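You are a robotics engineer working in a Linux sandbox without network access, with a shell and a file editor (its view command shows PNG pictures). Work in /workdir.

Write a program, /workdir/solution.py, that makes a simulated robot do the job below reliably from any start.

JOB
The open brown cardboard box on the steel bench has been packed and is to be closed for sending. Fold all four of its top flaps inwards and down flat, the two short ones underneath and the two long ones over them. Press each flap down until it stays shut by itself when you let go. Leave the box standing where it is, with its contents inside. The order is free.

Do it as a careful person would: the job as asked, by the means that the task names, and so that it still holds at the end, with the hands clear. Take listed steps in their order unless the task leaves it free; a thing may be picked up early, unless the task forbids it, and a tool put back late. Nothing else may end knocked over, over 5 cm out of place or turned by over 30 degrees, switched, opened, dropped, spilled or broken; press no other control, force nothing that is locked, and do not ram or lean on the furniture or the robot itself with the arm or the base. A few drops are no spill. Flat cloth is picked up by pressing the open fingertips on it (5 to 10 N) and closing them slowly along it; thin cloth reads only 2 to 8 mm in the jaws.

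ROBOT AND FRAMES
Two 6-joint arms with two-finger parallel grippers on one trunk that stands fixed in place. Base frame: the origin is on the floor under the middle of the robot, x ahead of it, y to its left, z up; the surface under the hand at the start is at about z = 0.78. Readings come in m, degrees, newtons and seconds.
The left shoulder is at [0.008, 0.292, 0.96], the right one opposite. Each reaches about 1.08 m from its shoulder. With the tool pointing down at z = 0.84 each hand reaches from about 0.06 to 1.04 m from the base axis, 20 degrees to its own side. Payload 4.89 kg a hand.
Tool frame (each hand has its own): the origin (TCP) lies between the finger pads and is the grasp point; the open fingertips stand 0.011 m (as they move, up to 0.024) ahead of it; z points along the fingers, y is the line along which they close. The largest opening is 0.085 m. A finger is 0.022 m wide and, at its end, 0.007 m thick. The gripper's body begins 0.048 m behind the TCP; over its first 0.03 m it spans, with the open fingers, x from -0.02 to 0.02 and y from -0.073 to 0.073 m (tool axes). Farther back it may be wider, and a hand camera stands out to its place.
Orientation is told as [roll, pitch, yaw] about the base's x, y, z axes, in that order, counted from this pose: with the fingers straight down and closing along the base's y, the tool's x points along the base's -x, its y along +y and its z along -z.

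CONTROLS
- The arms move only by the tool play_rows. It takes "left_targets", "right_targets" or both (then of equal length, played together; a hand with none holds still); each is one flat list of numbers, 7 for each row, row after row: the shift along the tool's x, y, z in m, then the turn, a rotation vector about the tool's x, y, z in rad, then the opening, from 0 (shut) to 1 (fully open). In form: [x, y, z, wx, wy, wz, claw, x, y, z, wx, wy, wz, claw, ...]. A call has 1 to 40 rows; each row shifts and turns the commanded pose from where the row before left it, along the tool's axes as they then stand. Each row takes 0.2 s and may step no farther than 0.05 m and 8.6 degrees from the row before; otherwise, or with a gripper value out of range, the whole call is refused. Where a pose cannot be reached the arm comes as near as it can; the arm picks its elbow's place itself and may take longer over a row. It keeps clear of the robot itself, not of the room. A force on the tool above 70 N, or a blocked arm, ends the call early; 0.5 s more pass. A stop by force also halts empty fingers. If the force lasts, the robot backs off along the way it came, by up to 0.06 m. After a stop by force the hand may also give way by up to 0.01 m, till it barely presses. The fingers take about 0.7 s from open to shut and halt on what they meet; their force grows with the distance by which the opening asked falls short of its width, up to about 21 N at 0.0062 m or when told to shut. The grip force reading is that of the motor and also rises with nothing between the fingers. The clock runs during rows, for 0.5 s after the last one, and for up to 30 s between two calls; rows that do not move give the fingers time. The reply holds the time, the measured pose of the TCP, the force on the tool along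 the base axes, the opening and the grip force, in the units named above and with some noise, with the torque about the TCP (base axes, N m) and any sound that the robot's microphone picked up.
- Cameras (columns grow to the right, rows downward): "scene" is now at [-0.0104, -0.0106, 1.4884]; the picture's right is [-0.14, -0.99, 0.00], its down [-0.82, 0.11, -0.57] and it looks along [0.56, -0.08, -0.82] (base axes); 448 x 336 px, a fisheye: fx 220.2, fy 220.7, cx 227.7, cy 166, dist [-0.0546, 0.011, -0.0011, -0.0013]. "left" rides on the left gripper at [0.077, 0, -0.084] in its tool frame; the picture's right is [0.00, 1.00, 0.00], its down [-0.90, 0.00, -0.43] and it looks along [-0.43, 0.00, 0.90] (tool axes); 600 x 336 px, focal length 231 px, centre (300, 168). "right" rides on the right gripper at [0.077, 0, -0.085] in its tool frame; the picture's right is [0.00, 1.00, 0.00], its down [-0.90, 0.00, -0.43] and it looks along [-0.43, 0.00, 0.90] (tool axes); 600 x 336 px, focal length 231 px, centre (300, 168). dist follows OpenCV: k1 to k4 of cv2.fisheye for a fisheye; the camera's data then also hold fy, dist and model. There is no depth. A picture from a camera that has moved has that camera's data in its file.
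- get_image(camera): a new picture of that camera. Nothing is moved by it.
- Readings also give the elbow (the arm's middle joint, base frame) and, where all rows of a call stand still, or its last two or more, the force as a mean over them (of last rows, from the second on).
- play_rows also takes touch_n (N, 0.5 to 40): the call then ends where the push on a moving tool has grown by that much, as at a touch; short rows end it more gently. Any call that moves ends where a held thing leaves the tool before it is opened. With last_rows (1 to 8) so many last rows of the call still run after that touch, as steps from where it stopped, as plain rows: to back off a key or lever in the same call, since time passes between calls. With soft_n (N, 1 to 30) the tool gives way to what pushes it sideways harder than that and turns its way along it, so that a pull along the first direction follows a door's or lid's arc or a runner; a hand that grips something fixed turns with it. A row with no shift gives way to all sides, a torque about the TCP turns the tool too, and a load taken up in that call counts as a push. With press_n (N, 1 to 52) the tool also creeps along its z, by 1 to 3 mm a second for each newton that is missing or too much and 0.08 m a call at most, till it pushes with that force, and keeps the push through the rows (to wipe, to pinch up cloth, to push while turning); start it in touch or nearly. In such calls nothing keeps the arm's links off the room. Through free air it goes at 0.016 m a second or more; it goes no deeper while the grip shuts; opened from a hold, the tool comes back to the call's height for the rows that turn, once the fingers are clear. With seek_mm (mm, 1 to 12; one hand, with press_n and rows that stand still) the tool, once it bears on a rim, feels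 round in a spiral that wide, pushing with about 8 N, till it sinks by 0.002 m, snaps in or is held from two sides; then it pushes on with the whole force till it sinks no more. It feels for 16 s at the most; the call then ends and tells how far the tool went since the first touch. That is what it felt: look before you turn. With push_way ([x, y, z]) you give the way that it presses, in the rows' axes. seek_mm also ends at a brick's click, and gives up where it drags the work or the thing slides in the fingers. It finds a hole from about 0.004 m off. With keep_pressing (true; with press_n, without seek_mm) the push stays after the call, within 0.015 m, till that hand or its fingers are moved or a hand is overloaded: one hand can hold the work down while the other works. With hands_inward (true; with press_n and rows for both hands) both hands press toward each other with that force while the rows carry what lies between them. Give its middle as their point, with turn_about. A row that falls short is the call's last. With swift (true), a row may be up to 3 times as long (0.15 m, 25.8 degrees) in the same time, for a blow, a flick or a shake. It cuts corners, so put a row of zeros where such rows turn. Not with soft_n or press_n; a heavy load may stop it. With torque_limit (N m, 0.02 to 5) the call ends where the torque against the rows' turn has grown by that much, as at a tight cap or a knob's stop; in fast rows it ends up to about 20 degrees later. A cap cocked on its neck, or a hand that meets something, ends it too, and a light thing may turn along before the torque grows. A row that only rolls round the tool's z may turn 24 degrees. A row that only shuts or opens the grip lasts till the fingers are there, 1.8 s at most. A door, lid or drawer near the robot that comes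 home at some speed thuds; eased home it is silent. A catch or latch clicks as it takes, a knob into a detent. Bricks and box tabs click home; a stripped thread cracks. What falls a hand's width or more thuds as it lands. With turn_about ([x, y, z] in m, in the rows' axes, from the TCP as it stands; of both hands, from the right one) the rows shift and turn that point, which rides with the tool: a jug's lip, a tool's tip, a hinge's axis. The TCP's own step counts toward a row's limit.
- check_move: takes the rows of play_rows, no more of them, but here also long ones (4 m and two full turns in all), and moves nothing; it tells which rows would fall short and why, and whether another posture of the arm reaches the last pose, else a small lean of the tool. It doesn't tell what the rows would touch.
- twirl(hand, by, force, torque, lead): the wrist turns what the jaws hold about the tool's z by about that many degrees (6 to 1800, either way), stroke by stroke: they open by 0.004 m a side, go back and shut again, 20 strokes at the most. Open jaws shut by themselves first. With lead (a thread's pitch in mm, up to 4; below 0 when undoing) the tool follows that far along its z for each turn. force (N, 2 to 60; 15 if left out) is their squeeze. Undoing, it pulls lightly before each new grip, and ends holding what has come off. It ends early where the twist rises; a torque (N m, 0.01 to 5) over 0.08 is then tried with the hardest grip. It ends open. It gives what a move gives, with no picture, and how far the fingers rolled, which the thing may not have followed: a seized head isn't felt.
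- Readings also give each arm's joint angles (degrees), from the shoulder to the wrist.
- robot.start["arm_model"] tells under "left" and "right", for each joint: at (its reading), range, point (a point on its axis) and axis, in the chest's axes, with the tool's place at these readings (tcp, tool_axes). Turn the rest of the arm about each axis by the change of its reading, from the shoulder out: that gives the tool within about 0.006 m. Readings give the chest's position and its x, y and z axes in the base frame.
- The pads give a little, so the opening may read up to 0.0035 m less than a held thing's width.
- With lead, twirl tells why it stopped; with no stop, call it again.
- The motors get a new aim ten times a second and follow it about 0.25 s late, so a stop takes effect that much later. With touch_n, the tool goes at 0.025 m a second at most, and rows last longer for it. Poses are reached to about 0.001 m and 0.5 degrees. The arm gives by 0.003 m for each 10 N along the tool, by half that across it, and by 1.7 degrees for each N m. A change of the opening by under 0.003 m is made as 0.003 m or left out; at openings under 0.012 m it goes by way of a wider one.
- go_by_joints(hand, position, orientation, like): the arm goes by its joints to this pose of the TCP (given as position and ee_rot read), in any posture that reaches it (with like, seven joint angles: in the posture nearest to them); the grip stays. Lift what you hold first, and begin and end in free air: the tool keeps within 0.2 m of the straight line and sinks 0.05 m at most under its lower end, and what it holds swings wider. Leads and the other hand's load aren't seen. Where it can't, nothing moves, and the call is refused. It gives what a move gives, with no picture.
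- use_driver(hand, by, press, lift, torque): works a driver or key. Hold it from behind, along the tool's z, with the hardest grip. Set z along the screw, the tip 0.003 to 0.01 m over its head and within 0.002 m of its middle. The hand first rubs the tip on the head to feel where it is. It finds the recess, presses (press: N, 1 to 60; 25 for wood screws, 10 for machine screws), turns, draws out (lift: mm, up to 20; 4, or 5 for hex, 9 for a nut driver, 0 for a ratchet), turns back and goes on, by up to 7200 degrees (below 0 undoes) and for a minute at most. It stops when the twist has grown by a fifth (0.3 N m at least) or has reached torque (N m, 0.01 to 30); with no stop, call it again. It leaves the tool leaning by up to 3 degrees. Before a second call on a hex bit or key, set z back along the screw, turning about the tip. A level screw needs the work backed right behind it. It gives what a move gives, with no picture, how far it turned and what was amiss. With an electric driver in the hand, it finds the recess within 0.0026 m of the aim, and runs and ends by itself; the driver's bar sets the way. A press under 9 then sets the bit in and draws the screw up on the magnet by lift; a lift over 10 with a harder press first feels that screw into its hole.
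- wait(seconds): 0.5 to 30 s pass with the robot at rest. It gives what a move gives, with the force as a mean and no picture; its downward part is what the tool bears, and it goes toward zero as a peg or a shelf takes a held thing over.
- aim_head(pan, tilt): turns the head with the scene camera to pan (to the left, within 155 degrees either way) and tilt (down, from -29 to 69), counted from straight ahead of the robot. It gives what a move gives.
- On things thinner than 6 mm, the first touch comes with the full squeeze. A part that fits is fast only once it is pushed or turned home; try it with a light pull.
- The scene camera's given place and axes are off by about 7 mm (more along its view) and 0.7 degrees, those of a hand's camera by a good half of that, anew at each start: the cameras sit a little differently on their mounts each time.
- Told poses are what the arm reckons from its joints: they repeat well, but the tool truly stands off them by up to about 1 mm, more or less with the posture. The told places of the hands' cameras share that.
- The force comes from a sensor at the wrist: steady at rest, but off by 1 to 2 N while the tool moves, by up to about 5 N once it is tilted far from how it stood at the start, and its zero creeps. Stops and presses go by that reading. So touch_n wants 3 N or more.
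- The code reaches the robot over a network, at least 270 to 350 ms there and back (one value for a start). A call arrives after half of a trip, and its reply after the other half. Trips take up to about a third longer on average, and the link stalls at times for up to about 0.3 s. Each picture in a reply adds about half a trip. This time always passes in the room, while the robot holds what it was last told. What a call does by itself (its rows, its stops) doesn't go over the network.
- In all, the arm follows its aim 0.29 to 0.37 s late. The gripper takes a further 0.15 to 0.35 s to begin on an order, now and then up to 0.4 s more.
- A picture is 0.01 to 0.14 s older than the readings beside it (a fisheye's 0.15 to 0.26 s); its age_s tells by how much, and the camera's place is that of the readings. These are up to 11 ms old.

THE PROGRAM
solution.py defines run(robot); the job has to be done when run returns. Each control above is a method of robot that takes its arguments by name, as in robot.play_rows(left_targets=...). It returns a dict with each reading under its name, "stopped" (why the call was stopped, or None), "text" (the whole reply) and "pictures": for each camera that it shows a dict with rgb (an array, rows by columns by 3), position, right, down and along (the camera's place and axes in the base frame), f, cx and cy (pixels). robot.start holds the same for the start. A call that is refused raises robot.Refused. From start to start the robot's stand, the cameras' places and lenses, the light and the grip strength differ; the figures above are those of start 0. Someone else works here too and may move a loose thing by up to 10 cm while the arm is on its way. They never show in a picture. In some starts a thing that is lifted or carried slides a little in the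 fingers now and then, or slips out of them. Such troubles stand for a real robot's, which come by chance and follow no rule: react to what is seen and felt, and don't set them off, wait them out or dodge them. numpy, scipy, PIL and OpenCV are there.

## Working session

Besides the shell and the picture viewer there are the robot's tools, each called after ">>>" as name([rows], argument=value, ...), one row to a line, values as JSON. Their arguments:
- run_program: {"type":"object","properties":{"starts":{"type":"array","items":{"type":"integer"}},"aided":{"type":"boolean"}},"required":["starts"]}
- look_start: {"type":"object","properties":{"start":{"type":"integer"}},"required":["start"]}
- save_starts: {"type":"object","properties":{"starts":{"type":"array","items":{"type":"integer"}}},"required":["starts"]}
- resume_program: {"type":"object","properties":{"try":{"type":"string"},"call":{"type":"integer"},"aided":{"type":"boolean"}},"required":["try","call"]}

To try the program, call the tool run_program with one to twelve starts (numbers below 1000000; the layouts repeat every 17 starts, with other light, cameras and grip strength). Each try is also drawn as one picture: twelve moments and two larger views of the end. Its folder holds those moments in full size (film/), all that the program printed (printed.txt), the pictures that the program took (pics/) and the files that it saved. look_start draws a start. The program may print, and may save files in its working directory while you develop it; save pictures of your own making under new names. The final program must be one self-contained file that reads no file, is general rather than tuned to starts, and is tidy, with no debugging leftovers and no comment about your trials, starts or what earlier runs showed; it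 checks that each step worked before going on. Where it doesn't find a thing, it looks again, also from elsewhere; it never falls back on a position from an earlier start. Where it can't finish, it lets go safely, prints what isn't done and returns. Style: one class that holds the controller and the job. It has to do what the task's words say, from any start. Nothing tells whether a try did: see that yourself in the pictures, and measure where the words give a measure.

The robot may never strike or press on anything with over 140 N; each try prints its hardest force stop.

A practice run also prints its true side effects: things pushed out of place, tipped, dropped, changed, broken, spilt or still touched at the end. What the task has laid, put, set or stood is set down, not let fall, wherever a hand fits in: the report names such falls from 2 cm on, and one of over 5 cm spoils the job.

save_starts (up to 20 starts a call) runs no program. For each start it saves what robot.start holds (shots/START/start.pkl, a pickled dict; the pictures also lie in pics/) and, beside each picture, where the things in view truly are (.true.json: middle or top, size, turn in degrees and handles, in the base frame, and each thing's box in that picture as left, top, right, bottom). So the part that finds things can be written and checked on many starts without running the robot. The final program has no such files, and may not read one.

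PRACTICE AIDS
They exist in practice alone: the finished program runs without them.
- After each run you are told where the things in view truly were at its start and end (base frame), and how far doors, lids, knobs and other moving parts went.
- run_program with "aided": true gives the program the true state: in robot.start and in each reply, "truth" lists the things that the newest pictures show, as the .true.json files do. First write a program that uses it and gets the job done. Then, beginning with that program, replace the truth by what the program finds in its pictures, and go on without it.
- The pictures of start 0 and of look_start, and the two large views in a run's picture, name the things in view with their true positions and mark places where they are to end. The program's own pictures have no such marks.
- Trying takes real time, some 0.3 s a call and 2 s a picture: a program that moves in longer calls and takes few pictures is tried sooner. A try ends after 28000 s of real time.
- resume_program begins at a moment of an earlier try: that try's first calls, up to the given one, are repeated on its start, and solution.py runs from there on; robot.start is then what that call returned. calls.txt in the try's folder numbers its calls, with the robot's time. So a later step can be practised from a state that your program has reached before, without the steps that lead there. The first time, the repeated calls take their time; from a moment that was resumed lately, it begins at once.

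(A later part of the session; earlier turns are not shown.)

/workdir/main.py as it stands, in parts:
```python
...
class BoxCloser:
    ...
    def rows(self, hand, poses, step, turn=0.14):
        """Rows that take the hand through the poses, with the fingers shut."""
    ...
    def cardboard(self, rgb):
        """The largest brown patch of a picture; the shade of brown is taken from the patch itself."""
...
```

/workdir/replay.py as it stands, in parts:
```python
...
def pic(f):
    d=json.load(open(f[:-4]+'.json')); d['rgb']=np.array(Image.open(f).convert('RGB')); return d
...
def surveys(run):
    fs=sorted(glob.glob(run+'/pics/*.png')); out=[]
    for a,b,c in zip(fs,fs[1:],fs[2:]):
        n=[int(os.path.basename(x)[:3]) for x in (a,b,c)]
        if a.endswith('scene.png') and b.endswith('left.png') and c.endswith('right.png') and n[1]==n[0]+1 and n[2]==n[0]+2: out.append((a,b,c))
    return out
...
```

```bash
cd /workdir && cat main.py
```

```text
"""Closes an open cardboard box: the short flaps first, the long flaps over them.

A model of the box (place, size and the angle of each flap) is fitted to its outline and
edges in the pictures of the head camera and both hand cameras. One closed gripper then
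sweeps a flap round its crease, eases it home and presses it. A flap counts as shut once it
was felt to stop at the rim and is seen to lie flat with the hands away.
"""

import cv2
import numpy as np
from scipy.ndimage import map_coordinates
from scipy.optimize import least_squares
from scipy.spatial.transform import Rotation

HANDS = {"left": 1, "right": -1}  # the side of the robot that each is on
CAMERAS = ("scene", "left", "right")
TOOL_DOWN = np.diag([-1.0, 1.0, -1.0])
UP = np.array([0.0, 0.0, 1.0])
BENCH_HEIGHT = 0.78
FINGERTIP = 0.024  # m that the closed fingertips stand ahead of the TCP
FINGER_RADIUS = 0.012
ARM_RADIUS = 0.11  # generous, for what an arm may hide in a picture

# Flaps are numbered 0 to 3 by their side of the box: +x, +y, -x, -y in the box's own axes.
# Their angles are in degrees outward from upright.
SHUT, HOVERING, LOWEST_TO_RAISE, IN_THE_WAY, RAISED = -90.0, -82.0, -60.0, -8.0, 8.0
SHORT_SLACK, LONG_SLACK = 15.0, 3.0  # degrees off flat; the long flaps hold the short ones down
FLAP_ANGLES = np.r_[np.arange(SHUT, -60, 2), np.arange(-60, 61, 4)]
BOARD = 0.004  # thickness of the cardboard
DIP = 0.035  # how far from its free edge a flap is pushed
CLEARANCE = 0.035
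TRIES_PER_FLAP = 4

# The box is one vector: the middle of its rim, its roll, pitch and yaw, its size, the length
# of its flaps, their angles, and for each camera the shift and turn that it is off by.
CENTRE, TURN, SIZE, FLAP_LENGTH = slice(0, 3), slice(3, 6), slice(6, 9), 9
ANGLES, MOUNTS = slice(10, 14), slice(14, 32)
UNITS = np.repeat([0.01, 2.0, 0.01, 5.0, 0.01], [3, 3, 4, 4, 18])
# How far a fit may stray from its guess, for a box not yet seen and for one measured before.
MOUNT_SPREAD = np.repeat([0.002, 0.0035, 0.005, 0.0016, 0.003, 0.0016, 0.003], [2, 1, 3, 3, 3, 3, 3])
NEW_SPREAD = np.r_[[1.0] * 3, 0.5, 0.5, 90, [1.0] * 4, [30] * 4, MOUNT_SPREAD]
KNOWN_SPREAD = np.r_[0.05, 0.05, 0.0005, 0.1, 0.1, 15, [0.0003] * 4, [5] * 4, 0.3 * MOUNT_SPREAD]
SMALLEST_PATCH = 1500  # pixels


class BoxCloser:
    def __init__(self, robot):
        self.robot = robot
        self.state = robot.start
        self.box = None
        self.pressed = [False] * 4
        self.tries = [0] * 4

    # ---------------------------------------------------------------- the job

    def run(self):
        try:
            self.survey()
            while (step := self.next_step()) is not None:
                self.turn_flap(*step)
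                self.survey(first=step[0])
            print("The box is closed: all four flaps lie flat, the short ones underneath.")
        except (RuntimeError, self.robot.Refused) as trouble:
            print(f"Stopped: {trouble}. Not done: {self.what_is_open()}.")
            for hand in HANDS:
                self.lift(hand)

    def next_step(self):
        """The flap to turn next and the angle to turn it to; None once all are shut."""
        short, long = self.flap_pairs(self.box)
        angles = self.box[ANGLES]
        open_short = [flap for flap in short if not self.is_shut(flap)]
        open_long = [flap for flap in long if not self.is_shut(flap)]
        in_the_way = [flap for flap in long if angles[flap] < IN_THE_WAY]
        if open_short and in_the_way:
            if angles[in_the_way].min() < LOWEST_TO_RAISE:
                raise RuntimeError("a long flap lies too low for the short ones to go under it")
            return in_the_way[0], RAISED
        if open_short or open_long:
            hinges = self.hinges(self.box)[0]
            return min(open_short or open_long, key=lambda flap: (self.tries[flap], hinges[flap, 0])), SHUT
        return None

    def is_shut(self, flap):
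        slack = SHORT_SLACK if flap in self.flap_pairs(self.box)[0] else LONG_SLACK
        return self.pressed[flap] and self.box[ANGLES][flap] < SHUT + slack

    def what_is_open(self):
        if self.box is None:
            return "all four flaps are still to be folded"
        short, long = (sum(not self.is_shut(flap) for flap in pair) for pair in self.flap_pairs(self.box))
        return f"{short} short and {long} long flaps aren't known to be shut"

    def turn_flap(self, flap, goal):
        """One try at a flap. It is broken off where the box has moved or the hand meets something."""
        self.tries[flap] += 1
        if self.tries[flap] > TRIES_PER_FLAP:
            raise RuntimeError(f"a flap isn't in place after {TRIES_PER_FLAP} tries")
        self.pressed[flap] = False
        hand, (above, beside, *sweep) = self.plan_sweep(flap, goal)
        ready = (self.move({hand: [above]}) and self.box_stands_still(hand)
                 and self.move({hand: [beside]}, step=0.005, touch_n=6) and self.box_stands_still(hand))
        if ready:
            swept = self.move({hand: sweep}, step=0.01, touch_n=8)
            if goal == SHUT:
                self.pressed[flap] = self.press_home(hand, flap)
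            if swept or self.pressed[flap]:
                self.box[ANGLES][flap] = goal
        self.lift(hand)

    def press_home(self, hand, flap):
        """Eases the flap down to its stop and presses it. True if a stop was felt at about the rim's height."""
        tcp, axes = self.tool_pose(hand)
        over_rim = (tcp + FINGERTIP * axes[:, 2] - self.box[CENTRE]) @ self.hinges(self.box)[3]
        if over_rim > 0.02:
            return False
        self.move({hand: [(tcp - (over_rim + 0.035) * UP, axes)]}, step=0.001, touch_n=5)
        if not self.state["stopped"]:
            return False
        self.play({hand: np.zeros((6, 7))}, press_n=3 + 3 * self.tries[flap])
        return True

    # ---------------------------------------------------------------- planning

    def plan_sweep(self, flap, goal):
        """The hand, and its poses, that sweep the flap with the least lean of the tool."""
        hinge, out = (part[flap] for part in self.hinges(self.box)[:2])
        hands = sorted(HANDS, key=lambda hand: -HANDS[hand] * (out[1] if abs(out[1]) > 0.7 else hinge[1]))
        for hand in hands[:1 if abs(out[1]) > 0.7 else 2]:
            for lean in (0, 15, 25, 35, 45):
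                poses = self.sweep_poses(flap, goal, lean)
                with_margin = (poses[0][0] + 0.02 * (out + UP), poses[0][1])
                rows = self.rows(hand, [with_margin] + poses, step=np.inf, turn=np.inf)
                reply = self.robot.check_move(**{hand + "_targets": rows.ravel().tolist()})
                if "fall short" not in reply["text"]:
                    return hand, poses
        raise RuntimeError("a flap is out of reach")

    def sweep_poses(self, flap, goal, lean):
        """Tool poses: over the flap, beside it, then round its crease.

        For reach the tool may lean over the box at first; it comes upright on the way.
        """
        hinges, outs, _, up = self.hinges(self.box)
        hinge, out = hinges[flap], outs[flap]
        length, start = self.box[FLAP_LENGTH], self.box[ANGLES][flap]
        side = 1 if goal == SHUT else -1  # the finger is outside the flap, or inside it
        ahead = 1 if out[0] > 0.7 else -1  # the hand's camera is kept outside, or toward the robot
        heading = np.degrees(np.arctan2(ahead * out[1], ahead * out[0]))

        def tip(angle):
            sin, cos = np.sin(np.radians(angle)), np.cos(np.radians(angle))
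            if side * sin > 0:  # the flap leans toward the finger, which bears on its free edge
                across, height = length * sin, length * cos - DIP
            else:
                across, height = (length - DIP) * sin, (length - DIP) * cos
            return hinge + (across + side * FINGER_RADIUS * cos) * out + height * up

        def pose(point, angle):
            axes = self.tool_axes(heading, ahead * lean * np.clip(1 + angle / 70, 0, 1))
            return point - FINGERTIP * axes[:, 2], axes

        away = np.radians(min(start, 0) if goal == SHUT else 0)
        gap = CLEARANCE + DIP * np.tan(np.radians(lean))
        beside = tip(start) + side * gap * (np.cos(away) * out - np.sin(away) * up)
        above = np.r_[beside[:2], self.safe_height()]
        angles = np.linspace(max(start, HOVERING), max(goal, HOVERING), 14)
        return [pose(above, start), pose(beside, start)] + [pose(tip(angle), angle) for angle in angles]

    def safe_height(self):
        """The height at which fingertips pass over upright flaps."""
        return self.box[CENTRE][2] + self.box[FLAP_LENGTH] + CLEARANCE

    # ---------------------------------------------------------------- moving

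    @staticmethod
    def tool_axes(heading, lean):
        """The tool's axes with the fingers leaning from straight down toward a heading."""
        return Rotation.from_euler("yz", [-lean, heading], degrees=True).as_matrix() @ TOOL_DOWN

    def tool_pose(self, hand):
        turn = Rotation.from_euler("xyz", self.state[hand + "_ee_rot"], degrees=True)
        return np.array(self.state[hand + "_position"]), turn.as_matrix() @ TOOL_DOWN

    def rows(self, hand, poses, step, turn=0.14):
        """Rows that take the hand through the poses, with the fingers shut."""
        position, axes = self.tool_pose(hand)
        rows = []
        for target, target_axes in poses:
            shift, spin = target - position, Rotation.from_matrix(axes.T @ target_axes).as_rotvec()
            count = max(1, int(np.ceil(max(np.linalg.norm(shift) / step, np.linalg.norm(spin) / turn))))
            for _ in range(count):
                rows.append(np.r_[axes.T @ shift / count, spin / count, 0])
                axes = axes @ Rotation.from_rotvec(spin / count).as_matrix()
            position = target
        return np.array(rows)

    def play(self, rows, **options):
        count = max(map(len, rows.values()))
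        rows = {hand: np.pad(part, ((0, count - len(part)), (0, 0))) for hand, part in rows.items()}
        for first in range(0, count, 40):
            targets = {hand + "_targets": part[first:first + 40].ravel().tolist() for hand, part in rows.items()}
            self.state = self.robot.play_rows(**targets, **options)
            if self.state["stopped"]:
                break

    def move(self, paths, step=0.035, **options):
        """Takes each hand through its poses and lets it settle. True if all got there unhindered."""
        self.play({hand: self.rows(hand, poses + poses[-1:], step) for hand, poses in paths.items()}, **options)
        misses = [np.linalg.norm(self.tool_pose(hand)[0] - poses[-1][0]) for hand, poses in paths.items()]
        return not self.state["stopped"] and max(misses) < 0.01

    def lift(self, hand):
        """Takes a hand straight up from among the flaps."""
        tcp, axes = self.tool_pose(hand)
        if self.box is not None and (rise := self.safe_height() + FINGERTIP - tcp[2]) > 0.005:
            self.move({hand: [(tcp + rise * UP, axes)]}, step=0.025)

    # ---------------------------------------------------------------- looking

    def survey(self, first=0):
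        """Measures the box with both hands away from it, from other places too if need be."""
        aim = self.spot_box() if self.box is None else self.box[CENTRE]
        for offset in (0.0, -0.1, 0.08, -0.18, 0.0):
            self.watch(aim, offset)
            views = self.look(CAMERAS)
            box = self.measure(views, first) if len(views) == len(CAMERAS) else None
            if box is None:
                aim = self.spot_box()
            elif self.box is None and np.linalg.norm(box[CENTRE] - aim) > 0.08:
                aim = box[CENTRE]
            else:
                self.box = box
                return
        raise RuntimeError("the box can't be made out in the pictures")

    def spot_box(self):
        """Roughly where the middle of the rim is, from the head camera alone."""
        for pan, tilt in ((0, 45), (40, 45), (-40, 45), (0, 20), (0, 68)):
            self.state = self.robot.aim_head(pan=pan, tilt=tilt)
            for view in self.look(["scene"]):
                eye, way = view["eye"], view["middle"]
                if way[2] < -0.2:
                    return eye + way * (BENCH_HEIGHT + 0.2 - eye[2]) / way[2] + 0.07 * UP
        raise RuntimeError("no cardboard box is in sight")

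    def watch(self, aim, offset):
        """Points the head at the box, and the hand cameras from high on either side of it."""
        paths = {}
        for hand, side in HANDS.items():
            place = np.array([min(aim[0], 0.5) + offset, aim[1] + side * 0.38, aim[2] + 0.37])
            heading = np.degrees(np.arctan2(aim[1] - place[1], aim[0] - place[0]))
            paths[hand] = [(place, self.tool_axes(heading, 37))]
        self.move(paths)
        pan = np.degrees(np.arctan2(aim[1], aim[0]))
        if abs(pan - self.state["head pan, tilt"][0]) > 10:
            self.state = self.robot.aim_head(pan=pan, tilt=45)

    def look(self, cameras):
        """New views from those of the cameras that show cardboard."""
        views = [self.make_view(camera, self.robot.get_image(camera=camera)["pictures"][camera]) for camera in cameras]
        return [view for view in views if view["area"] > SMALLEST_PATCH]

    def box_stands_still(self, hand):
        """Checks with the head and the idle hand that the box is where the plan has it."""
        views = self.look([camera for camera in CAMERAS if camera != hand])
        if not views:
            return False
        box = self.refine(views, self.box, KNOWN_SPREAD)[1]
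        return np.linalg.norm(self.hinges(box)[0] - self.hinges(self.box)[0], axis=1).max() < 0.012

    @staticmethod
    def largest_patch(mask):
        mask = cv2.morphologyEx(mask.astype(np.uint8), cv2.MORPH_OPEN, np.ones((3, 3)))
        mask = cv2.morphologyEx(mask, cv2.MORPH_CLOSE, np.ones((5, 5)))
        outlines, _ = cv2.findContours(mask, cv2.RETR_EXTERNAL, cv2.CHAIN_APPROX_SIMPLE)
        patch = np.zeros_like(mask)
        if outlines:
            cv2.drawContours(patch, [max(outlines, key=cv2.contourArea)], 0, 1, cv2.FILLED)
        return patch > 0

    def cardboard(self, rgb):
        """The largest brown patch of a picture; the shade of brown is taken from the patch itself."""
        image = cv2.GaussianBlur(rgb.astype(np.float32), (0, 0), 0.9)
        top = image.max(2)
        for greyness in (0.4, 0.8):  # the colour cast is read off the whole room, then off its greys
            grey = image[(top > 40) & (top < 240) & (image.min(2) > greyness * image.max(2))]
            if len(grey) > SMALLEST_PATCH:
                image /= np.median(grey / grey[:, 1:2], axis=0)
        red, green, blue = np.moveaxis(image, 2, 0)
        warmth = red - blue
        hue, depth = (green - blue) / np.maximum(warmth, 1), warmth / np.maximum(red, 1)
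        rough = self.largest_patch((hue > 0.35) & (hue < 0.8) & (depth > 0.2) & (depth < 0.68) & (red > 25))
        if not rough.any():
            return rough
        hue_error, usual_depth = (hue - np.median(hue[rough])) * warmth, np.median(depth[rough])
        same_hue = (abs(hue_error) < 0.1 * warmth + 2.5) | ((top > 240) & (hue_error > 0))
        same_depth = (depth > 0.4 * usual_depth) & (warmth < (usual_depth + 0.2) * red + 4) & (warmth > 3)
        yellow = (hue_error > 0.1 * warmth + 5) & (depth > usual_depth + 0.1)
        amid_yellow = cv2.morphologyEx(yellow.astype(np.uint8), cv2.MORPH_CLOSE, np.ones((13, 13))) > 0
        return self.largest_patch(same_hue & same_depth & ~amid_yellow)

    def make_view(self, camera, picture):
        """What the fit needs of a picture, as a pinhole camera would see it."""
        rgb, f = picture["rgb"], picture["f"]
        layers = np.dstack([self.cardboard(rgb), np.ones(rgb.shape[:2]), rgb[..., :2].mean(2)]).astype(np.float32)
        lens = np.array([[f, 0, picture["cx"]], [0, picture.get("fy", f), picture["cy"]], [0, 0, 1]])
        if picture.get("model") == "fisheye":
            pinhole = np.array([[f, 0, 320], [0, f, 240], [0, 0, 1]])
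            maps = cv2.fisheye.initUndistortRectifyMap(
                lens, np.array(picture["dist"]), np.eye(3), pinhole, (640, 480), cv2.CV_32FC1)
            layers, lens = cv2.remap(layers, *maps, cv2.INTER_LINEAR), pinhole
        view = {"camera": camera, "lens": lens, "eye": np.array(picture["position"]),
                "axes": np.array([picture["right"], picture["down"], picture["along"]])}
        card = layers[..., 0] > 0.5
        rows, columns = np.indices(card.shape)
        rays = np.dstack([columns, rows, np.ones_like(rows)]) @ np.linalg.inv(lens @ view["axes"]).T
        rays /= np.linalg.norm(rays, axis=2, keepdims=True)
        hidden = (self.behind_arms(view, rays) | (layers[..., 1] < 0.99)) & ~card
        patches = cv2.connectedComponents((card | hidden).astype(np.uint8))[1]
        background = ~np.isin(patches, patches[card][:1])
        border = card & (cv2.erode(card.astype(np.uint8), np.ones((3, 3))) == 0)
        shade = cv2.GaussianBlur(np.log(layers[..., 2] + 15), (0, 0), 1.0)
        view.update(area=card.sum(), middle=rays[card].sum(0) / max(card.sum(), 1), hidden=hidden.astype(np.uint8),
                    outline=np.argwhere(border)[::4, ::-1].astype(float), slopes=np.gradient(shade)[::-1],
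                    outside=cv2.distanceTransform(background.astype(np.uint8), cv2.DIST_L2, 5))
        return view

    def behind_arms(self, view, rays):
        """The pixels in which the robot's own arms and fingers may hide the box."""
        hidden = np.zeros(rays.shape[:2], bool)
        for hand in HANDS:
            tcp, axes = self.tool_pose(hand)
            if hand == view["camera"]:
                hidden[int(self.project(view, tcp + FINGERTIP * axes[:, 2])[1]) - 10:] = True
                continue
            palm, wrist, elbow = tcp - 0.05 * axes[:, 2], tcp - 0.24 * axes[:, 2], self.state[hand + "_elbow"]
            for way in np.vstack([np.linspace(palm, wrist, 4), np.linspace(wrist, elbow, 6)]) - view["eye"]:
                hidden |= rays @ way > np.sqrt(max(way @ way - ARM_RADIUS ** 2, 0))
        return hidden

    # ---------------------------------------------------------------- the model of the box

    @staticmethod
    def flap_pairs(box):
        """The numbers of the short flaps and of the long flaps."""
        return ([0, 2], [1, 3]) if box[SIZE][0] > box[SIZE][1] else ([1, 3], [0, 2])

    @staticmethod
    def hinges(box):
        """Each crease's middle, outward direction and half span, and the box's upward direction."""
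        x, y, up = Rotation.from_euler("xyz", box[TURN], degrees=True).as_matrix().T
        out = np.array([x, y, -x, -y])
        offsets = out * np.tile(box[SIZE][:2], 2)[:, None] / 2
        return box[CENTRE] + offsets, out, np.roll(offsets, -1, axis=0), up

    def panels(self, box):
        """The corners of the four flaps (from the crease round the free edges), four walls and the rim."""
        middle, out, span, up = self.hinges(box)
        angles = np.radians(box[ANGLES])[:, None]
        reach = box[FLAP_LENGTH] * (np.cos(angles) * up + np.sin(angles) * out)
        edge = span * (1 - BOARD / np.linalg.norm(span, axis=1, keepdims=True))
        drop = -box[SIZE][2] * up
        flaps = middle[:, None] + np.stack([-edge, reach - edge, reach + edge, edge], axis=1)
        flaps[self.flap_pairs(box)[0]] -= BOARD * up
        walls = middle[:, None] + np.stack([-span, drop - span, drop + span, span], axis=1)
        return np.vstack([flaps, walls, walls[None, :, 0]])

    @staticmethod
    def project(view, points, box=None):
        mounts = np.zeros(18) if box is None else box[MOUNTS]
        shift, turn = mounts.reshape(3, 2, 3)[CAMERAS.index(view["camera"])]
        seen = (points - view["eye"]) @ view["axes"].T + shift
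        seen = (seen + seen @ np.cross(np.eye(3), turn)) @ view["lens"].T
        return seen[..., :2] / np.maximum(seen[..., 2:], 0.02)

    @staticmethod
    def sample(image, pixels):
        return map_coordinates(image, [pixels[..., 1], pixels[..., 0]], order=1, mode="nearest")

    def outline_errors(self, views, box):
        """Pixels by which cardboard lies outside the model, and the model's edges outside the cardboard."""
        panels, errors = self.panels(box), []
        for view in views:
            corners = self.project(view, panels, box)
            sides = np.roll(corners, -1, axis=1) - corners
            normals = sides[..., ::-1] * [1, -1] / (np.linalg.norm(sides, axis=2, keepdims=True) + 1e-9)
            normals *= np.sign((normals * (corners - corners.mean(1, keepdims=True))).sum((1, 2)))[:, None, None]
            beyond = view["outline"] @ normals.reshape(-1, 2).T - (normals * corners).sum(2).ravel()
            errors.append(np.maximum(beyond.reshape(-1, len(panels), 4).max(2).min(1), 0))
            edges = corners[:8, :3, None] + sides[:8, :3, None] * np.linspace(0, 1, 14)[:, None]
            errors.append(self.sample(view["outside"], edges).ravel())
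        return np.concatenate(errors)

    def misfit(self, views, box):
        errors = self.outline_errors(views, box)
        return errors / (1 + errors ** 2) ** 0.25

    def refine(self, views, guess, spread):
        """The cost of the box near the guess that fits the outlines best, and that box."""
        def residuals(change):
            box = guess + change * UNITS
            flaps_meet = (box[FLAP_LENGTH] - box[SIZE][:2].min() / 2) / 0.001
            past_shut = np.minimum(box[ANGLES] - SHUT, 0)
            return np.r_[self.misfit(views, box), change * UNITS / spread, past_shut, flaps_meet]

        def jacobian(change):
            here = residuals(change)
            return np.array([residuals(change + step) - here for step in 0.05 * np.eye(len(change))]).T / 0.05

        fit = least_squares(residuals, np.zeros(len(guess)), jacobian, max_nfev=40, ftol=2e-4)
        box = guess + fit.x * UNITS
        box[ANGLES] = np.maximum(box[ANGLES], SHUT)
        return fit.cost, box

    @staticmethod
    def covered(eye, points, panels):
        """Which of the points lie behind one of the panels."""
        first, second = panels[:, 1] - panels[:, 0], panels[:, 3] - panels[:, 0]
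        normals = np.cross(first, second)
        normals /= np.linalg.norm(normals, axis=1, keepdims=True)
        to_panel = np.linalg.inv(np.stack([first, second, normals], axis=2))
        eye = np.einsum("pij,pj->pi", to_panel, eye - panels[:, 0])
        points = np.einsum("pij,...pj->...pi", to_panel, points[..., None, :] - panels[:, 0])
        behind = points[..., 2] * np.sign(eye[:, 2]) < -2.5 * BOARD
        share = eye[:, 2] / np.where(behind, eye[:, 2] - points[..., 2], 1)
        crossing = eye[:, :2] + share[..., None] * (points[..., :2] - eye[:, :2])
        return (behind & (abs(crossing - 0.5) < 0.51).all(-1)).any(-1)

    def edge_support(self, view, box, flap):
        """How well the picture bears out the flap's three free edges, in pixels of length.

        Stretches that are hidden, or that lie on a line of the rim or another flap, tell nothing.
        """
        panels = self.panels(box)
        corners = panels[flap]
        inward = np.cross(corners[1] - corners[0], corners[3] - corners[0])
        underside = corners + BOARD * inward / np.linalg.norm(inward)
        points = underside[:3, None] + np.diff(corners, axis=0)[:, None] * np.linspace(0.04, 0.96, 24)[:, None]
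        pixels = self.project(view, points, box)
        visible = ~self.covered(view["eye"], points, np.delete(panels[:8], flap, axis=0))
        visible &= self.sample(view["hidden"], pixels) == 0

        others = self.project(view, np.delete(panels[[0, 1, 2, 3, 8]], flap, axis=0), box)
        lines = (np.roll(others, -1, axis=1) - others).reshape(-1, 2)
        offsets = pixels[:, :, None] - others.reshape(-1, 2)
        along = np.clip((offsets * lines).sum(-1) / ((lines ** 2).sum(-1) + 1e-9), 0, 1)
        own = np.linalg.norm(offsets - along[..., None] * lines, axis=-1).min(-1) > 3

        runs = pixels[:, -1:] - pixels[:, :1]
        lengths = np.linalg.norm(runs, axis=2) + 1e-9
        across = runs[..., ::-1] * [1, -1] / lengths[..., None]
        nearby = pixels + np.array([-1, 0, 1])[:, None, None, None] * across
        slopes = sum(self.sample(slope, nearby) * across[..., axis] for axis, slope in enumerate(view["slopes"]))
        strength = (abs(slopes) * np.array([0.85, 1, 0.85])[:, None, None]).max(0)
        support = own * (strength / (strength + 0.03) - 0.4)
        support[self.sample(view["outside"], pixels) > 2.5] = -1
        return (visible * support * lengths).mean(1).sum()

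    def flap_angle(self, views, box, flap, expected):
        """The angle that suits the edges and outlines best; where they leave it open, the expected one."""
        def score(angle):
            trial = box.copy()
            trial[ANGLES][flap] = angle
            edges = sum(self.edge_support(view, trial, flap) for view in views)
            return edges - 0.2 * (self.misfit(views, trial) ** 2).sum() + 15 * (abs(angle - expected) < 2)

        return max(FLAP_ANGLES, key=score)

    @staticmethod
    def first_guesses(views):
        """Square boxes with upright flaps, where the cardboard is and about as large."""
        ways = [view["middle"] / np.linalg.norm(view["middle"]) for view in views]
        across = [np.eye(3) - np.outer(way, way) for way in ways]
        middle = np.linalg.solve(sum(across), sum(part @ view["eye"] for part, view in zip(across, views)))
        side = 0.7 * np.mean([np.sqrt(view["area"]) / view["lens"][0, 0] * np.linalg.norm(middle - view["eye"])
                              for view in views])
        return [np.r_[middle + 0.15 * side * UP, 0, 0, yaw, side, side, 0.8 * side, side / 2, np.zeros(22)]
                for yaw in (-30, 0, 30)]

    def measure(self, views, first):
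        """The box in these views, the given flap measured first; None if no box fits them."""
        guesses, spread = (self.first_guesses(views), NEW_SPREAD) if self.box is None else ([self.box], KNOWN_SPREAD)
        box = min((self.refine(views, guess, spread) for guess in guesses), key=lambda fit: fit[0])[1]
        expected = (box if self.box is None else self.box)[ANGLES].copy()
        short, long = self.flap_pairs(box)
        short_are_covered = any(self.pressed[flap] for flap in long)
        if short_are_covered:
            box[ANGLES][short] = SHUT
        for flap in sorted(long if short_are_covered else short + long, key=lambda flap: flap != first):
            box[ANGLES][flap] = self.flap_angle(views, box, flap, expected[flap])
        if self.box is None:
            box[MOUNTS] = 0
        spread = spread.copy()
        spread[ANGLES] = 0.3
        box = self.refine(views, box, spread)[1]
        fits = np.mean(self.outline_errors(views, box) > 3) < 0.08
        return box if fits and box[SIZE].min() > 0.05 and abs(box[TURN][:2]).max() < 8 else None


def run(robot):
    BoxCloser(robot).run()
```

```bash
cd /workdir && export OMP_NUM_THREADS=1 OPENBLAS_NUM_THREADS=1 && cat dbg2.py && echo ------- && cat replay.py && echo ------- && cat stress.py && echo ---- && cat otest.py && ls runs/017_start456790 runs/017_start456790/pics | head -80
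```

```text
import sys
from replay import *
run=sys.argv[1]; S=surveys(run); print(len(S)); pick=[int(x) for x in sys.argv[2:]]
p=BoxCloser(Fake); rows=[]
for i in pick:
    tiles=[]
    for f in S[i]:
        rgb=pic(f)['rgb']; m=p.cardboard(rgb); im=rgb.copy()
        e=m&~(cv2.erode(m.astype(np.uint8),np.ones((3,3)))>0); im[e]=(255,0,255)
        tiles.append(im)
    rows.append(np.hstack(tiles))
Image.fromarray(np.vstack(rows)).save('dbg.png')
-------
# replays the surveys of an unaided try from its saved pictures
import sys,glob,json,os,numpy as np
from PIL import Image
from main import *
np.set_printoptions(precision=3,suppress=True,linewidth=200)
class Fake: start=None
def pic(f):
    d=json.load(open(f[:-4]+'.json')); d['rgb']=np.array(Image.open(f).convert('RGB')); return d
def tool(d):
    y=np.array(d['right']); dn=np.array(d['down']); al=np.array(d['along'])
    x=-0.90*dn-0.43*al; z=-0.43*dn+0.90*al; x/=np.linalg.norm(x); z/=np.linalg.norm(z)
    R=np.array([x,y,z]).T
    return np.array(d['position'])-R@[0.077,0,-0.084], Rotation.from_matrix(R@TOOL_DOWN.T).as_euler('xyz',degrees=True)
def surveys(run):
    fs=sorted(glob.glob(run+'/pics/*.png')); out=[]
    for a,b,c in zip(fs,fs[1:],fs[2:]):
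        n=[int(os.path.basename(x)[:3]) for x in (a,b,c)]
        if a.endswith('scene.png') and b.endswith('left.png') and c.endswith('right.png') and n[1]==n[0]+1 and n[2]==n[0]+2: out.append((a,b,c))
    return out
def views(p,fs):
    P=dict(zip(CAMERAS,map(pic,fs))); p.state={}
    for h,s in HANDS.items():
        p.state[h+'_position'],p.state[h+'_ee_rot']=tool(P[h]); p.state[h+'_elbow']=[0.065,s*0.42,1.385]
    return [p.make_view(c,P[c]) for c in CAMERAS]
def replay(run,verbose=False):
    p=BoxCloser(Fake); res=[]
    for i,fs in enumerate(surveys(run)):
        first=0
        if p.box is not None:
            step=p.next_step()
            if step is None: break
            first=step[0]; p.tries[first]+=1; p.pressed[first]=True; p.box[10+first]=-90
        V=views(p,fs); b=p.measure(V,first)
        if b is None: print(run,i,'NO FIT'); break
        p.box=b; res.append((b.copy(),np.mean(p.outline_errors(V,b)>3)))
        if verbose: print(i,first,b[:3],b[3:6],b[6:10],b[10:14].round(1),res[-1][1].round(3))
    return res
if __name__=='__main__':
    for run in sorted(glob.glob(sys.argv[1])):
        res=replay(run,len(sys.argv)>2)
        print(run,len(res),'z',np.array([b[2] for b,_ in res]),'last',res[-1][0][10:14].round(1),'outl %.3f'%max(o for _,o in res),flush=True)
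-------
import replay as R, sys, glob, zlib, numpy as np, cv2
orig=R.pic
seed=int(sys.argv[2])
def pic(f):
    d=orig(f); cam=f.split('_')[-1]; run=f.split('/')[1]
    g=np.random.default_rng(zlib.crc32((run+cam).encode())+seed)
    im=d['rgb'].astype(np.float32)*g.uniform(0.7,1.25)*g.uniform(0.93,1.07,3)
    im=cv2.GaussianBlur(im,(0,0),g.uniform(0.2,1.0))+np.random.default_rng(zlib.crc32(f.encode())).normal(0,g.uniform(0,4),im.shape)
    d['rgb']=np.clip(im,0,255).astype(np.uint8); return d
R.pic=pic
for run in sorted(glob.glob(sys.argv[1])):
    try:
        res=R.replay(run)
        print(run[5:],len(res),res[0][0][:3],'z..',res[-1][0][2].round(3),'size',res[0][0][6:9],'first',res[0][0][10:14].round(),'last',res[-1][0][10:14].round(),'outl %.3f'%max(o for _,o in res),flush=True)
    except Exception as e: print(run,'EXC',repr(e))
----
# offline test of main.py's perception on logged pictures
import pickle,glob,time,sys,numpy as np
from main import *
np.set_printoptions(precision=3,suppress=True,linewidth=200)
IDX={'right flap':0,'back flap':1,'left flap':2,'front flap':3}
class Fake: start=None
def true_of(e):
    T=e['truth']; c=(np.array(T['back flap']['pivot'])+T['front flap']['pivot'])/2
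    d=np.array(T['back flap']['pivot'])-T['front flap']['pivot']
    return c,np.degrees(np.arctan2(-d[0],d[1])),np.array([T[k]['now'] for k in IDX])
def views_of(p,e,cams=CAMERAS):
    p.state=e['read']; return [p.make_view(c,e['pics'][c]) for c in cams]
if __name__=='__main__':
  bad=[];mv=[];pe=[];n=0
  for f in sorted(glob.glob(sys.argv[1])):
    log=pickle.load(open(f,'rb')); p=BoxCloser(Fake)
    for i,e in enumerate(log):
        kind=e['tag'].split()[-1]; k=IDX.get(' '.join(e['tag'].split()[:2]),0)
        if kind in('above','beside'):
            V=views_of(p,e,('scene','right' if k in(0,1) else 'left')); b=p.refine(V,p.box,KNOWN_SPREAD)[1]
            mv.append((np.linalg.norm(p.hinges(b)[0]-p.hinges(p.box)[0],axis=1).max(),k,min(v['area'] for v in V))); continue
        if kind in('part','done'): p.box[10+k]=-90; p.pressed[k]=True
        V=views_of(p,e); b=p.measure(V,k); c,yaw,a=true_of(e); n+=1
        if b is None: print(f,i,'NO FIT'); continue
        p.box=b; err=b[10:14]-a; bad.append(np.mean(p.outline_errors(V,b)>3)); pe.append(b[:3]-c)
        if abs(err).max()>3.5 or (a[err>2.5]<-89).any(): print(f[5:16],i,e['tag'],'true',a.round(),'err',err.round())
  print(n,'looks; outlier share max %.3f'%max(bad),'centre err min/max',np.min(pe,0),np.max(pe,0))
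  if mv: print('still check max by flap',[round(max(m[0] for m in mv if m[1]==k),4) for k in range(4)],'min area',min(m[2] for m in mv))
runs/017_start456790:
calls.txt
film
film.png
pics
printed.txt
solution.py

runs/017_start456790/pics:
000_left.json
000_left.png
000_right.json
000_right.png
000_scene.json
000_scene.png
002_scene.json
002_scene.png
004_scene.json
004_scene.png
005_left.json
005_left.png
006_right.json
006_right.png
010_scene.json
010_scene.png
011_right.json
011_right.png
014_scene.json
014_scene.png
015_right.json
015_right.png
024_scene.json
024_scene.png
025_left.json
025_left.png
026_right.json
026_right.png
031_scene.json
031_scene.png
032_right.json
032_right.png
034_scene.json
034_scene.png
035_right.json
035_right.png
044_scene.json
044_scene.png
045_left.json
045_left.png
046_right.json
046_right.png
050_scene.json
050_scene.png
051_right.json
051_right.png
053_scene.json
053_scene.png
054_right.json
054_right.png
063_scene.json
063_scene.png
064_left.json
064_left.png
065_right.json
065_right.png
067_scene.json
067_scene.png
069_scene.json
069_scene.png
070_left.json
070_left.png
071_right.json
071_right.png
073_scene.json
073_scene.png
075_scene.json
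075_scene.png
078_scene.json
078_scene.png
079_left.json
```

```bash
cd /workdir && export OMP_NUM_THREADS=1 OPENBLAS_NUM_THREADS=1 && python3 dbg2.py runs/017_start456790 0 3 5 -1
```

```text
11
```

View /workdir/dbg.png

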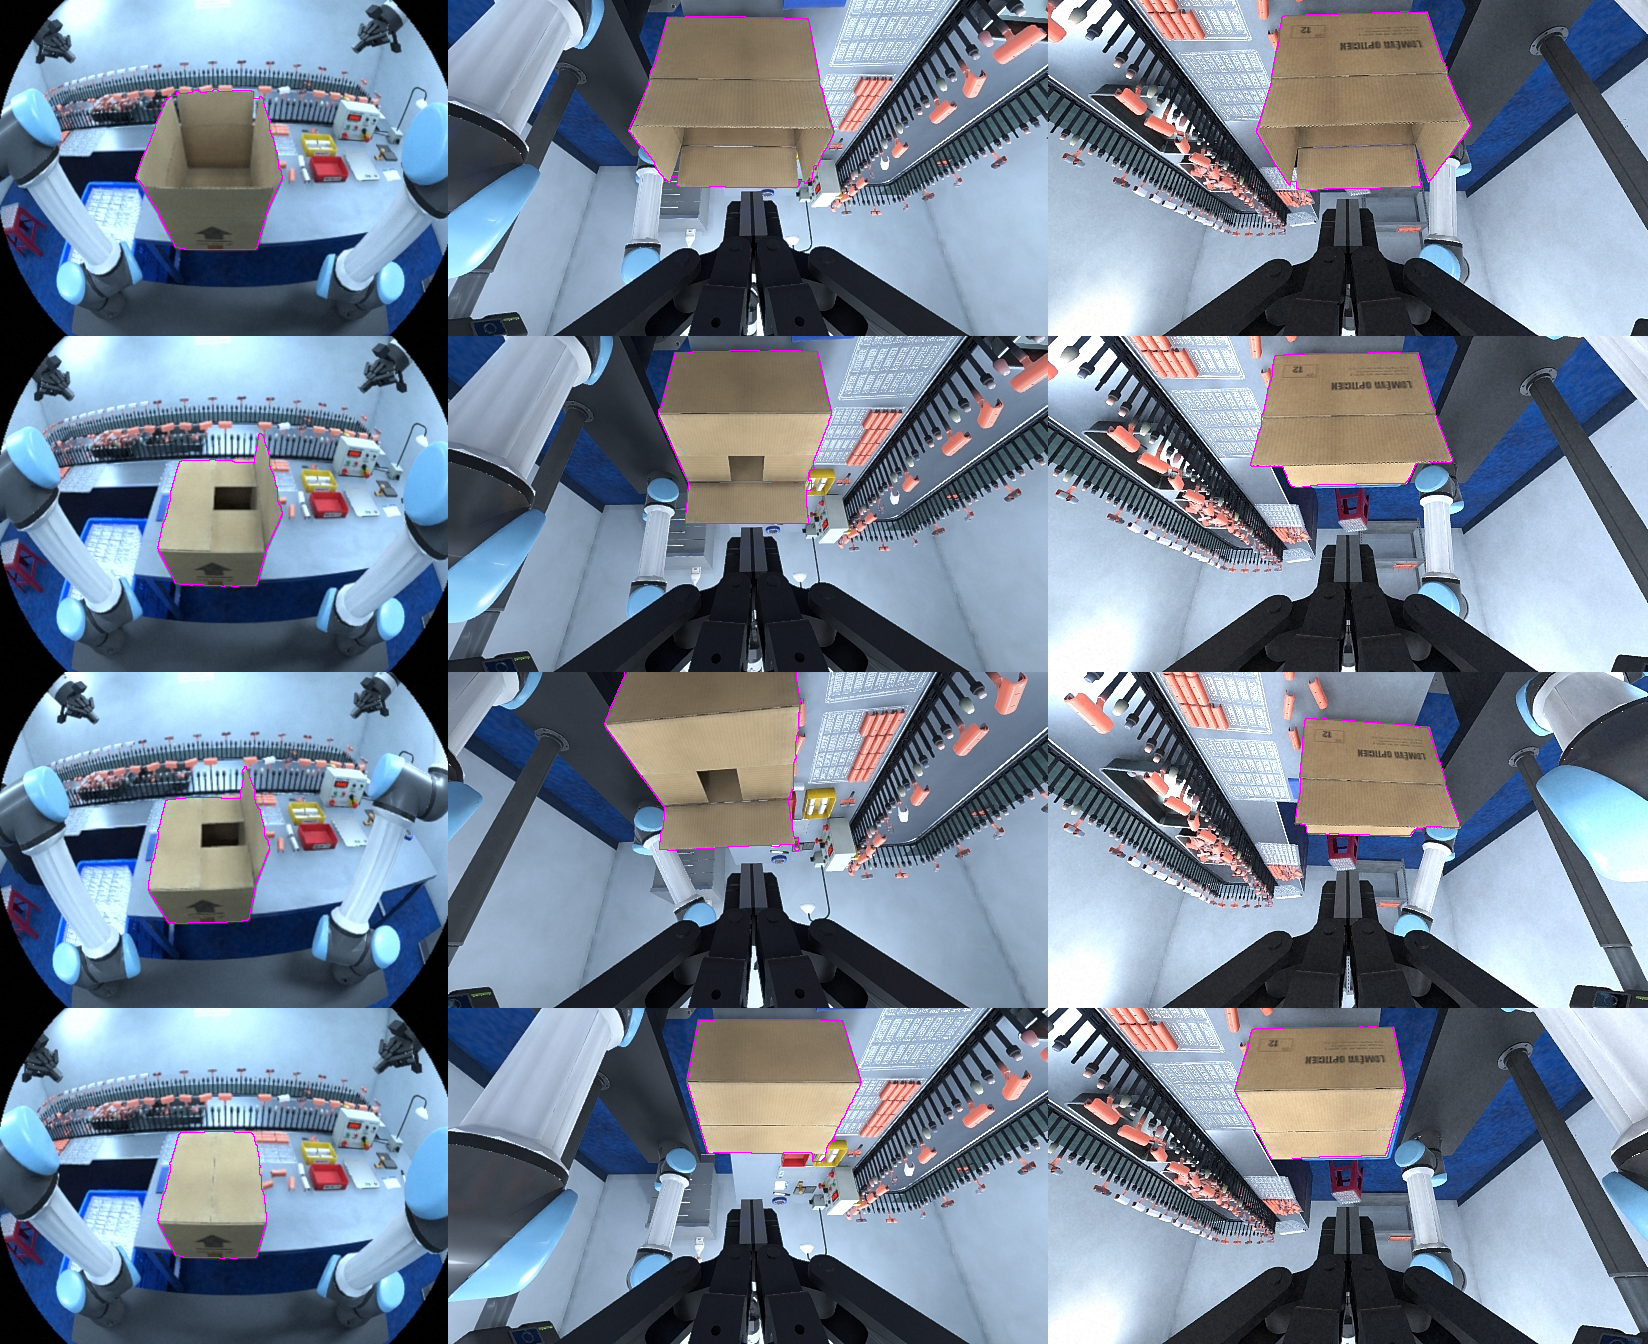

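```bash
cd /workdir && export OMP_NUM_THREADS=1 OPENBLAS_NUM_THREADS=1 && (timeout 560 python3 replay.py 'runs/01[45]_*' > r1.txt 2>&1 &  timeout 560 python3 replay.py 'runs/01[67]_*' > r2.txt 2>&1; wait); cat r1.txt r2.txt
```

```text
runs/014_start2001 5 z [1.043 1.044 1.045 1.045 1.045] last [-90. -90. -90. -90.] outl 0.008
runs/014_start2002 5 z [1.045 1.045 1.047 1.047 1.047] last [-90. -90. -90. -90.] outl 0.013
runs/014_start2003 5 z [1.037 1.038 1.04  1.04  1.04 ] last [-90. -90. -90. -90.] outl 0.013
runs/014_start2004 5 z [1.043 1.044 1.045 1.045 1.045] last [-90. -90. -90. -90.] outl 0.012
runs/014_start2005 5 z [1.047 1.048 1.049 1.049 1.05 ] last [-90. -90. -90. -90.] outl 0.009
runs/014_start2006 5 z [1.036 1.037 1.038 1.038 1.038] last [-90. -90. -90. -90.] outl 0.011
runs/014_start2007 5 z [1.042 1.043 1.044 1.044 1.044] last [-90. -90. -90. -90.] outl 0.010
runs/014_start2008 5 z [1.041 1.042 1.044 1.044 1.044] last [-90. -90. -90. -90.] outl 0.011
runs/014_start2009 5 z [1.043 1.044 1.045 1.045 1.045] last [-90. -90. -90. -90.] outl 0.011
runs/014_start2010 5 z [1.041 1.041 1.043 1.043 1.043] last [-90. -90. -90. -90.] outl 0.013
runs/014_start2011 5 z [1.041 1.042 1.043 1.043 1.044] last [-90. -90. -90. -90.] outl 0.012
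runs/014_start2012 5 z [1.037 1.038 1.039 1.04  1.041] last [-90. -90. -90. -90.] outl 0.013
runs/015_start30001 5 z [1.041 1.042 1.043 1.043 1.043] last [-90. -90. -90. -90.] outl 0.012
runs/015_start30002 5 z [1.041 1.042 1.043 1.043 1.044] last [-90. -90. -90. -90.] outl 0.015
runs/015_start30003 5 z [1.043 1.044 1.045 1.046 1.045] last [-90. -90. -90. -90.] outl 0.014
runs/015_start30004 5 z [1.043 1.044 1.045 1.045 1.045] last [-90. -90. -90. -90.] outl 0.006
runs/015_start30005 5 z [1.043 1.044 1.046 1.046 1.046] last [-90. -90. -90. -90.] outl 0.011
runs/015_start30006 5 z [1.038 1.039 1.04  1.04  1.04 ] last [-90. -90. -90. -90.] outl 0.014
runs/015_start30007 5 z [1.044 1.045 1.046 1.046 1.046] last [-90. -90. -90. -90.] outl 0.013
runs/015_start30008 5 z [1.042 1.043 1.044 1.045 1.045] last [-90. -90. -90. -90.] outl 0.010
runs/015_start30009 5 z [1.046 1.047 1.047 1.047 1.047] last [-90. -90. -90. -90.] outl 0.004
runs/015_start30010 5 z [1.042 1.043 1.044 1.044 1.044] last [-90. -90. -90. -90.] outl 0.011
runs/015_start30011 5 z [1.043 1.044 1.046 1.046 1.046] last [-90. -90. -90. -90.] outl 0.011
runs/015_start30012 5 z [1.044 1.045 1.046 1.046 1.046] last [-90. -90. -90. -90.] outl 0.011
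runs/016_start410001 5 z [1.042 1.043 1.044 1.045 1.045] last [-90. -90. -90. -90.] outl 0.013
runs/016_start410002 5 z [1.041 1.042 1.044 1.043 1.043] last [-90. -90. -90. -90.] outl 0.008
runs/016_start410003 5 z [1.048 1.048 1.05  1.05  1.05 ] last [-90. -90. -90. -90.] outl 0.011
runs/016_start410004 5 z [1.043 1.044 1.045 1.046 1.046] last [-90. -90. -90. -90.] outl 0.011
runs/016_start410005 5 z [1.04  1.041 1.043 1.043 1.043] last [-90. -90. -90. -90.] outl 0.014
runs/016_start410006 5 z [1.039 1.04  1.041 1.041 1.041] last [-90. -90. -90. -90.] outl 0.006
runs/016_start410007 5 z [1.04  1.041 1.042 1.042 1.042] last [-90. -90. -90. -90.] outl 0.015
runs/016_start410008 5 z [1.042 1.043 1.044 1.044 1.044] last [-90. -90. -90. -90.] outl 0.011
runs/016_start410009 5 z [1.04  1.041 1.042 1.042 1.043] last [-90. -90. -90. -90.] outl 0.008
runs/016_start410010 5 z [1.043 1.044 1.045 1.045 1.045] last [-90. -90. -90. -90.] outl 0.008
runs/016_start410011 5 z [1.041 1.042 1.044 1.044 1.044] last [-90. -90. -90. -90.] outl 0.014
runs/016_start410012 5 z [1.041 1.042 1.043 1.043 1.044] last [-90. -90. -90. -90.] outl 0.008
runs/017_start123457 5 z [1.041 1.042 1.043 1.043 1.043] last [-90. -90. -90. -90.] outl 0.006
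runs/017_start200003 5 z [1.046 1.047 1.048 1.048 1.048] last [-90. -90. -90. -90.] outl 0.004
runs/017_start314159 5 z [1.042 1.043 1.044 1.045 1.045] last [-90. -90. -90. -90.] outl 0.012
runs/017_start456790 7 z [1.045 1.045 1.046 1.046 1.047 1.047 1.047] last [-90. -90. -90. -90.] outl 0.010
runs/017_start5113 5 z [1.046 1.046 1.048 1.048 1.048] last [-90. -90. -90. -90.] outl 0.013
runs/017_start555551 5 z [1.042 1.043 1.044 1.044 1.045] last [-90. -90. -90. -90.] outl 0.012
runs/017_start612345 5 z [1.043 1.045 1.046 1.046 1.046] last [-90. -90. -90. -90.] outl 0.010
runs/017_start700019 5 z [1.045 1.046 1.047 1.047 1.047] last [-90. -90. -90. -90.] outl 0.007
runs/017_start77231 5 z [1.043 1.044 1.045 1.045 1.045] last [-90. -90. -90. -90.] outl 0.009
runs/017_start820031 5 z [1.041 1.042 1.043 1.044 1.044] last [-90. -90. -90. -90.] outl 0.009
runs/017_start905117 5 z [1.047 1.048 1.049 1.05  1.051] last [-90. -90. -90. -90.] outl 0.014
runs/017_start999331 5 z [1.042 1.043 1.044 1.044 1.044] last [-90. -90. -90. -90.] outl 0.010
```

```bash
cd /workdir && export OMP_NUM_THREADS=1 OPENBLAS_NUM_THREADS=1 && sed 's/uniform(0.93,1.07,3)/uniform(0.85,1.15,3)/' stress.py > stress15.py && (timeout 560 python3 otest.py 'runs/00[567]*/log.pkl' > o1.txt 2>&1 &  timeout 560 python3 stress15.py 'runs/01[56]_*' 1 > s1.txt 2>&1; wait); cat o1.txt s1.txt
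```

```text
007_start12 4 right flap part true [-82.   5.   7.   1.] err [-8.  2.  1.  2.]
007_start12 7 left flap part true [-90.   5. -72.   1.] err [ 0.  2. -6.  2.]
007_start12 8 left flap part true [-90.   5. -85.   1.] err [ 0.  2. -5.  2.]
119 looks; outlier share max 0.026 centre err min/max [-0.003 -0.002 -0.001] [0.011 0.011 0.008]
still check max by flap [np.float64(0.0026), np.float64(0.0029), np.float64(0.0041), np.float64(0.0021)] min area 5820
015_start30001 5 [0.428 0.008 1.041] z.. 1.044 size [0.375 0.273 0.237] first [7. 8. 8. 8.] last [-90. -90. -90. -90.] outl 0.011
runs/015_start30002 4 NO FIT
015_start30002 4 [0.479 0.    1.042] z.. 1.045 size [0.374 0.27  0.239] first [7. 8. 8. 8.] last [-90. -90. -90.   8.] outl 0.034
015_start30003 5 [0.479 0.    1.043] z.. 1.046 size [0.373 0.272 0.238] first [7. 8. 8. 8.] last [-90. -90. -90. -90.] outl 0.013
015_start30004 5 [0.471 0.002 1.044] z.. 1.046 size [0.369 0.269 0.235] first [7. 8. 8. 8.] last [-90. -90. -90. -90.] outl 0.006
015_start30005 5 [0.476 0.054 1.043] z.. 1.046 size [0.372 0.27  0.238] first [7. 8. 8. 8.] last [-90. -90. -90. -90.] outl 0.012
015_start30006 5 [0.427 0.004 1.038] z.. 1.04 size [0.379 0.275 0.241] first [7. 8. 8. 8.] last [-90. -90. -90. -90.] outl 0.015
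015_start30007 5 [0.475 0.002 1.044] z.. 1.047 size [0.371 0.273 0.237] first [7. 8. 8. 8.] last [-90. -90. -90. -90.] outl 0.011
015_start30008 5 [0.479 0.058 1.04 ] z.. 1.043 size [0.374 0.273 0.236] first [7. 8. 8. 8.] last [-90. -90. -90. -90.] outl 0.013
015_start30009 5 [ 0.428 -0.004  1.046] z.. 1.047 size [0.374 0.268 0.24 ] first [7. 8. 8. 7.] last [-90. -90. -90. -90.] outl 0.003
015_start30010 5 [ 0.475 -0.     1.042] z.. 1.044 size [0.371 0.272 0.234] first [7. 8. 8. 8.] last [-90. -90. -90. -90.] outl 0.013
015_start30011 5 [0.478 0.056 1.042] z.. 1.046 size [0.375 0.275 0.238] first [7. 8. 8. 8.] last [-90. -90. -90. -90.] outl 0.020
015_start30012 5 [ 0.424 -0.001  1.043] z.. 1.045 size [0.374 0.271 0.238] first [7. 8. 8. 8.] last [-90. -90. -90. -90.] outl 0.019
016_start410001 5 [0.479 0.054 1.043] z.. 1.045 size [0.374 0.273 0.239] first [7. 8. 8. 8.] last [-90. -90. -90. -90.] outl 0.012
016_start410002 5 [0.429 0.001 1.041] z.. 1.043 size [0.378 0.274 0.242] first [7. 8. 8. 8.] last [-90. -90. -90. -90.] outl 0.012
016_start410003 5 [0.478 0.005 1.048] z.. 1.051 size [0.37  0.27  0.235] first [7. 8. 8. 8.] last [-90. -90. -90. -88.] outl 0.014
016_start410004 5 [ 0.479 -0.     1.044] z.. 1.047 size [0.372 0.271 0.236] first [7. 8. 8. 8.] last [-90. -90. -90. -90.] outl 0.011
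016_start410005 5 [0.479 0.005 1.041] z.. 1.043 size [0.373 0.272 0.239] first [7. 8. 8. 8.] last [-90. -90. -90. -90.] outl 0.014
016_start410006 5 [0.475 0.054 1.039] z.. 1.041 size [0.378 0.276 0.239] first [7. 8. 8. 8.] last [-90. -90. -90. -90.] outl 0.007
016_start410007 5 [0.426 0.004 1.041] z.. 1.043 size [0.373 0.272 0.237] first [7. 8. 8. 8.] last [-90. -90. -90. -90.] outl 0.014
016_start410008 5 [0.476 0.004 1.042] z.. 1.044 size [0.371 0.27  0.235] first [7. 8. 8. 8.] last [-90. -90. -90. -90.] outl 0.009
016_start410009 5 [0.481 0.053 1.039] z.. 1.043 size [0.373 0.272 0.235] first [7. 8. 8. 8.] last [-90. -90. -90. -88.] outl 0.010
016_start410010 5 [ 0.43  -0.004  1.043] z.. 1.045 size [0.372 0.27  0.236] first [7. 8. 8. 8.] last [-90. -90. -90. -90.] outl 0.008
016_start410011 5 [0.478 0.006 1.042] z.. 1.045 size [0.376 0.274 0.24 ] first [7. 8. 8. 8.] last [-90. -90. -90. -90.] outl 0.014
016_start410012 5 [0.477 0.052 1.04 ] z.. 1.043 size [0.374 0.273 0.239] first [7. 8. 8. 8.] last [-90. -90. -90. -90.] outl 0.008
```

```bash
cd /workdir && export OMP_NUM_THREADS=1 OPENBLAS_NUM_THREADS=1 && cat > dbg3.py <<'EOF'
import sys, zlib
import replay as R
from replay import *
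run=sys.argv[1]; seed=int(sys.argv[2]); pick=[int(x) for x in sys.argv[3:]]
def spic(f):
    d=R.pic(f); cam=f.split('_')[-1]; run=f.split('/')[1]
    g=np.random.default_rng(zlib.crc32((run+cam).encode())+seed)
    a=g.uniform(0.7,1.25); b=g.uniform(0.85,1.15,3); print(cam,round(a,2),b)
    im=d['rgb'].astype(np.float32)*a*b
    im=cv2.GaussianBlur(im,(0,0),g.uniform(0.2,1.0))+np.random.default_rng(zlib.crc32(f.encode())).normal(0,g.uniform(0,4),im.shape)
    d['rgb']=np.clip(im,0,255).astype(np.uint8); return d
S=surveys(run); p=BoxCloser(Fake); rows=[]
for i in pick:
    tiles=[]
    for f in S[i]:
        rgb=spic(f)['rgb']; m=p.cardboard(rgb); im=rgb.copy()
        e=m&~(cv2.erode(m.astype(np.uint8),np.ones((3,3)))>0); im[e]=(255,0,255)
        tiles.append(im)
    rows.append(np.hstack(tiles))
Image.fromarray(np.vstack(rows)).save('dbg.png')
EOF
python3 dbg3.py runs/015_start30002 1 3 4
```

```text
scene.png 1.02 [0.973 1.027 1.029]
left.png 1.2 [1.074 0.877 1.147]
right.png 1.1 [1.092 0.937 1.101]
scene.png 1.02 [0.973 1.027 1.029]
left.png 1.2 [1.074 0.877 1.147]
right.png 1.1 [1.092 0.937 1.101]
```

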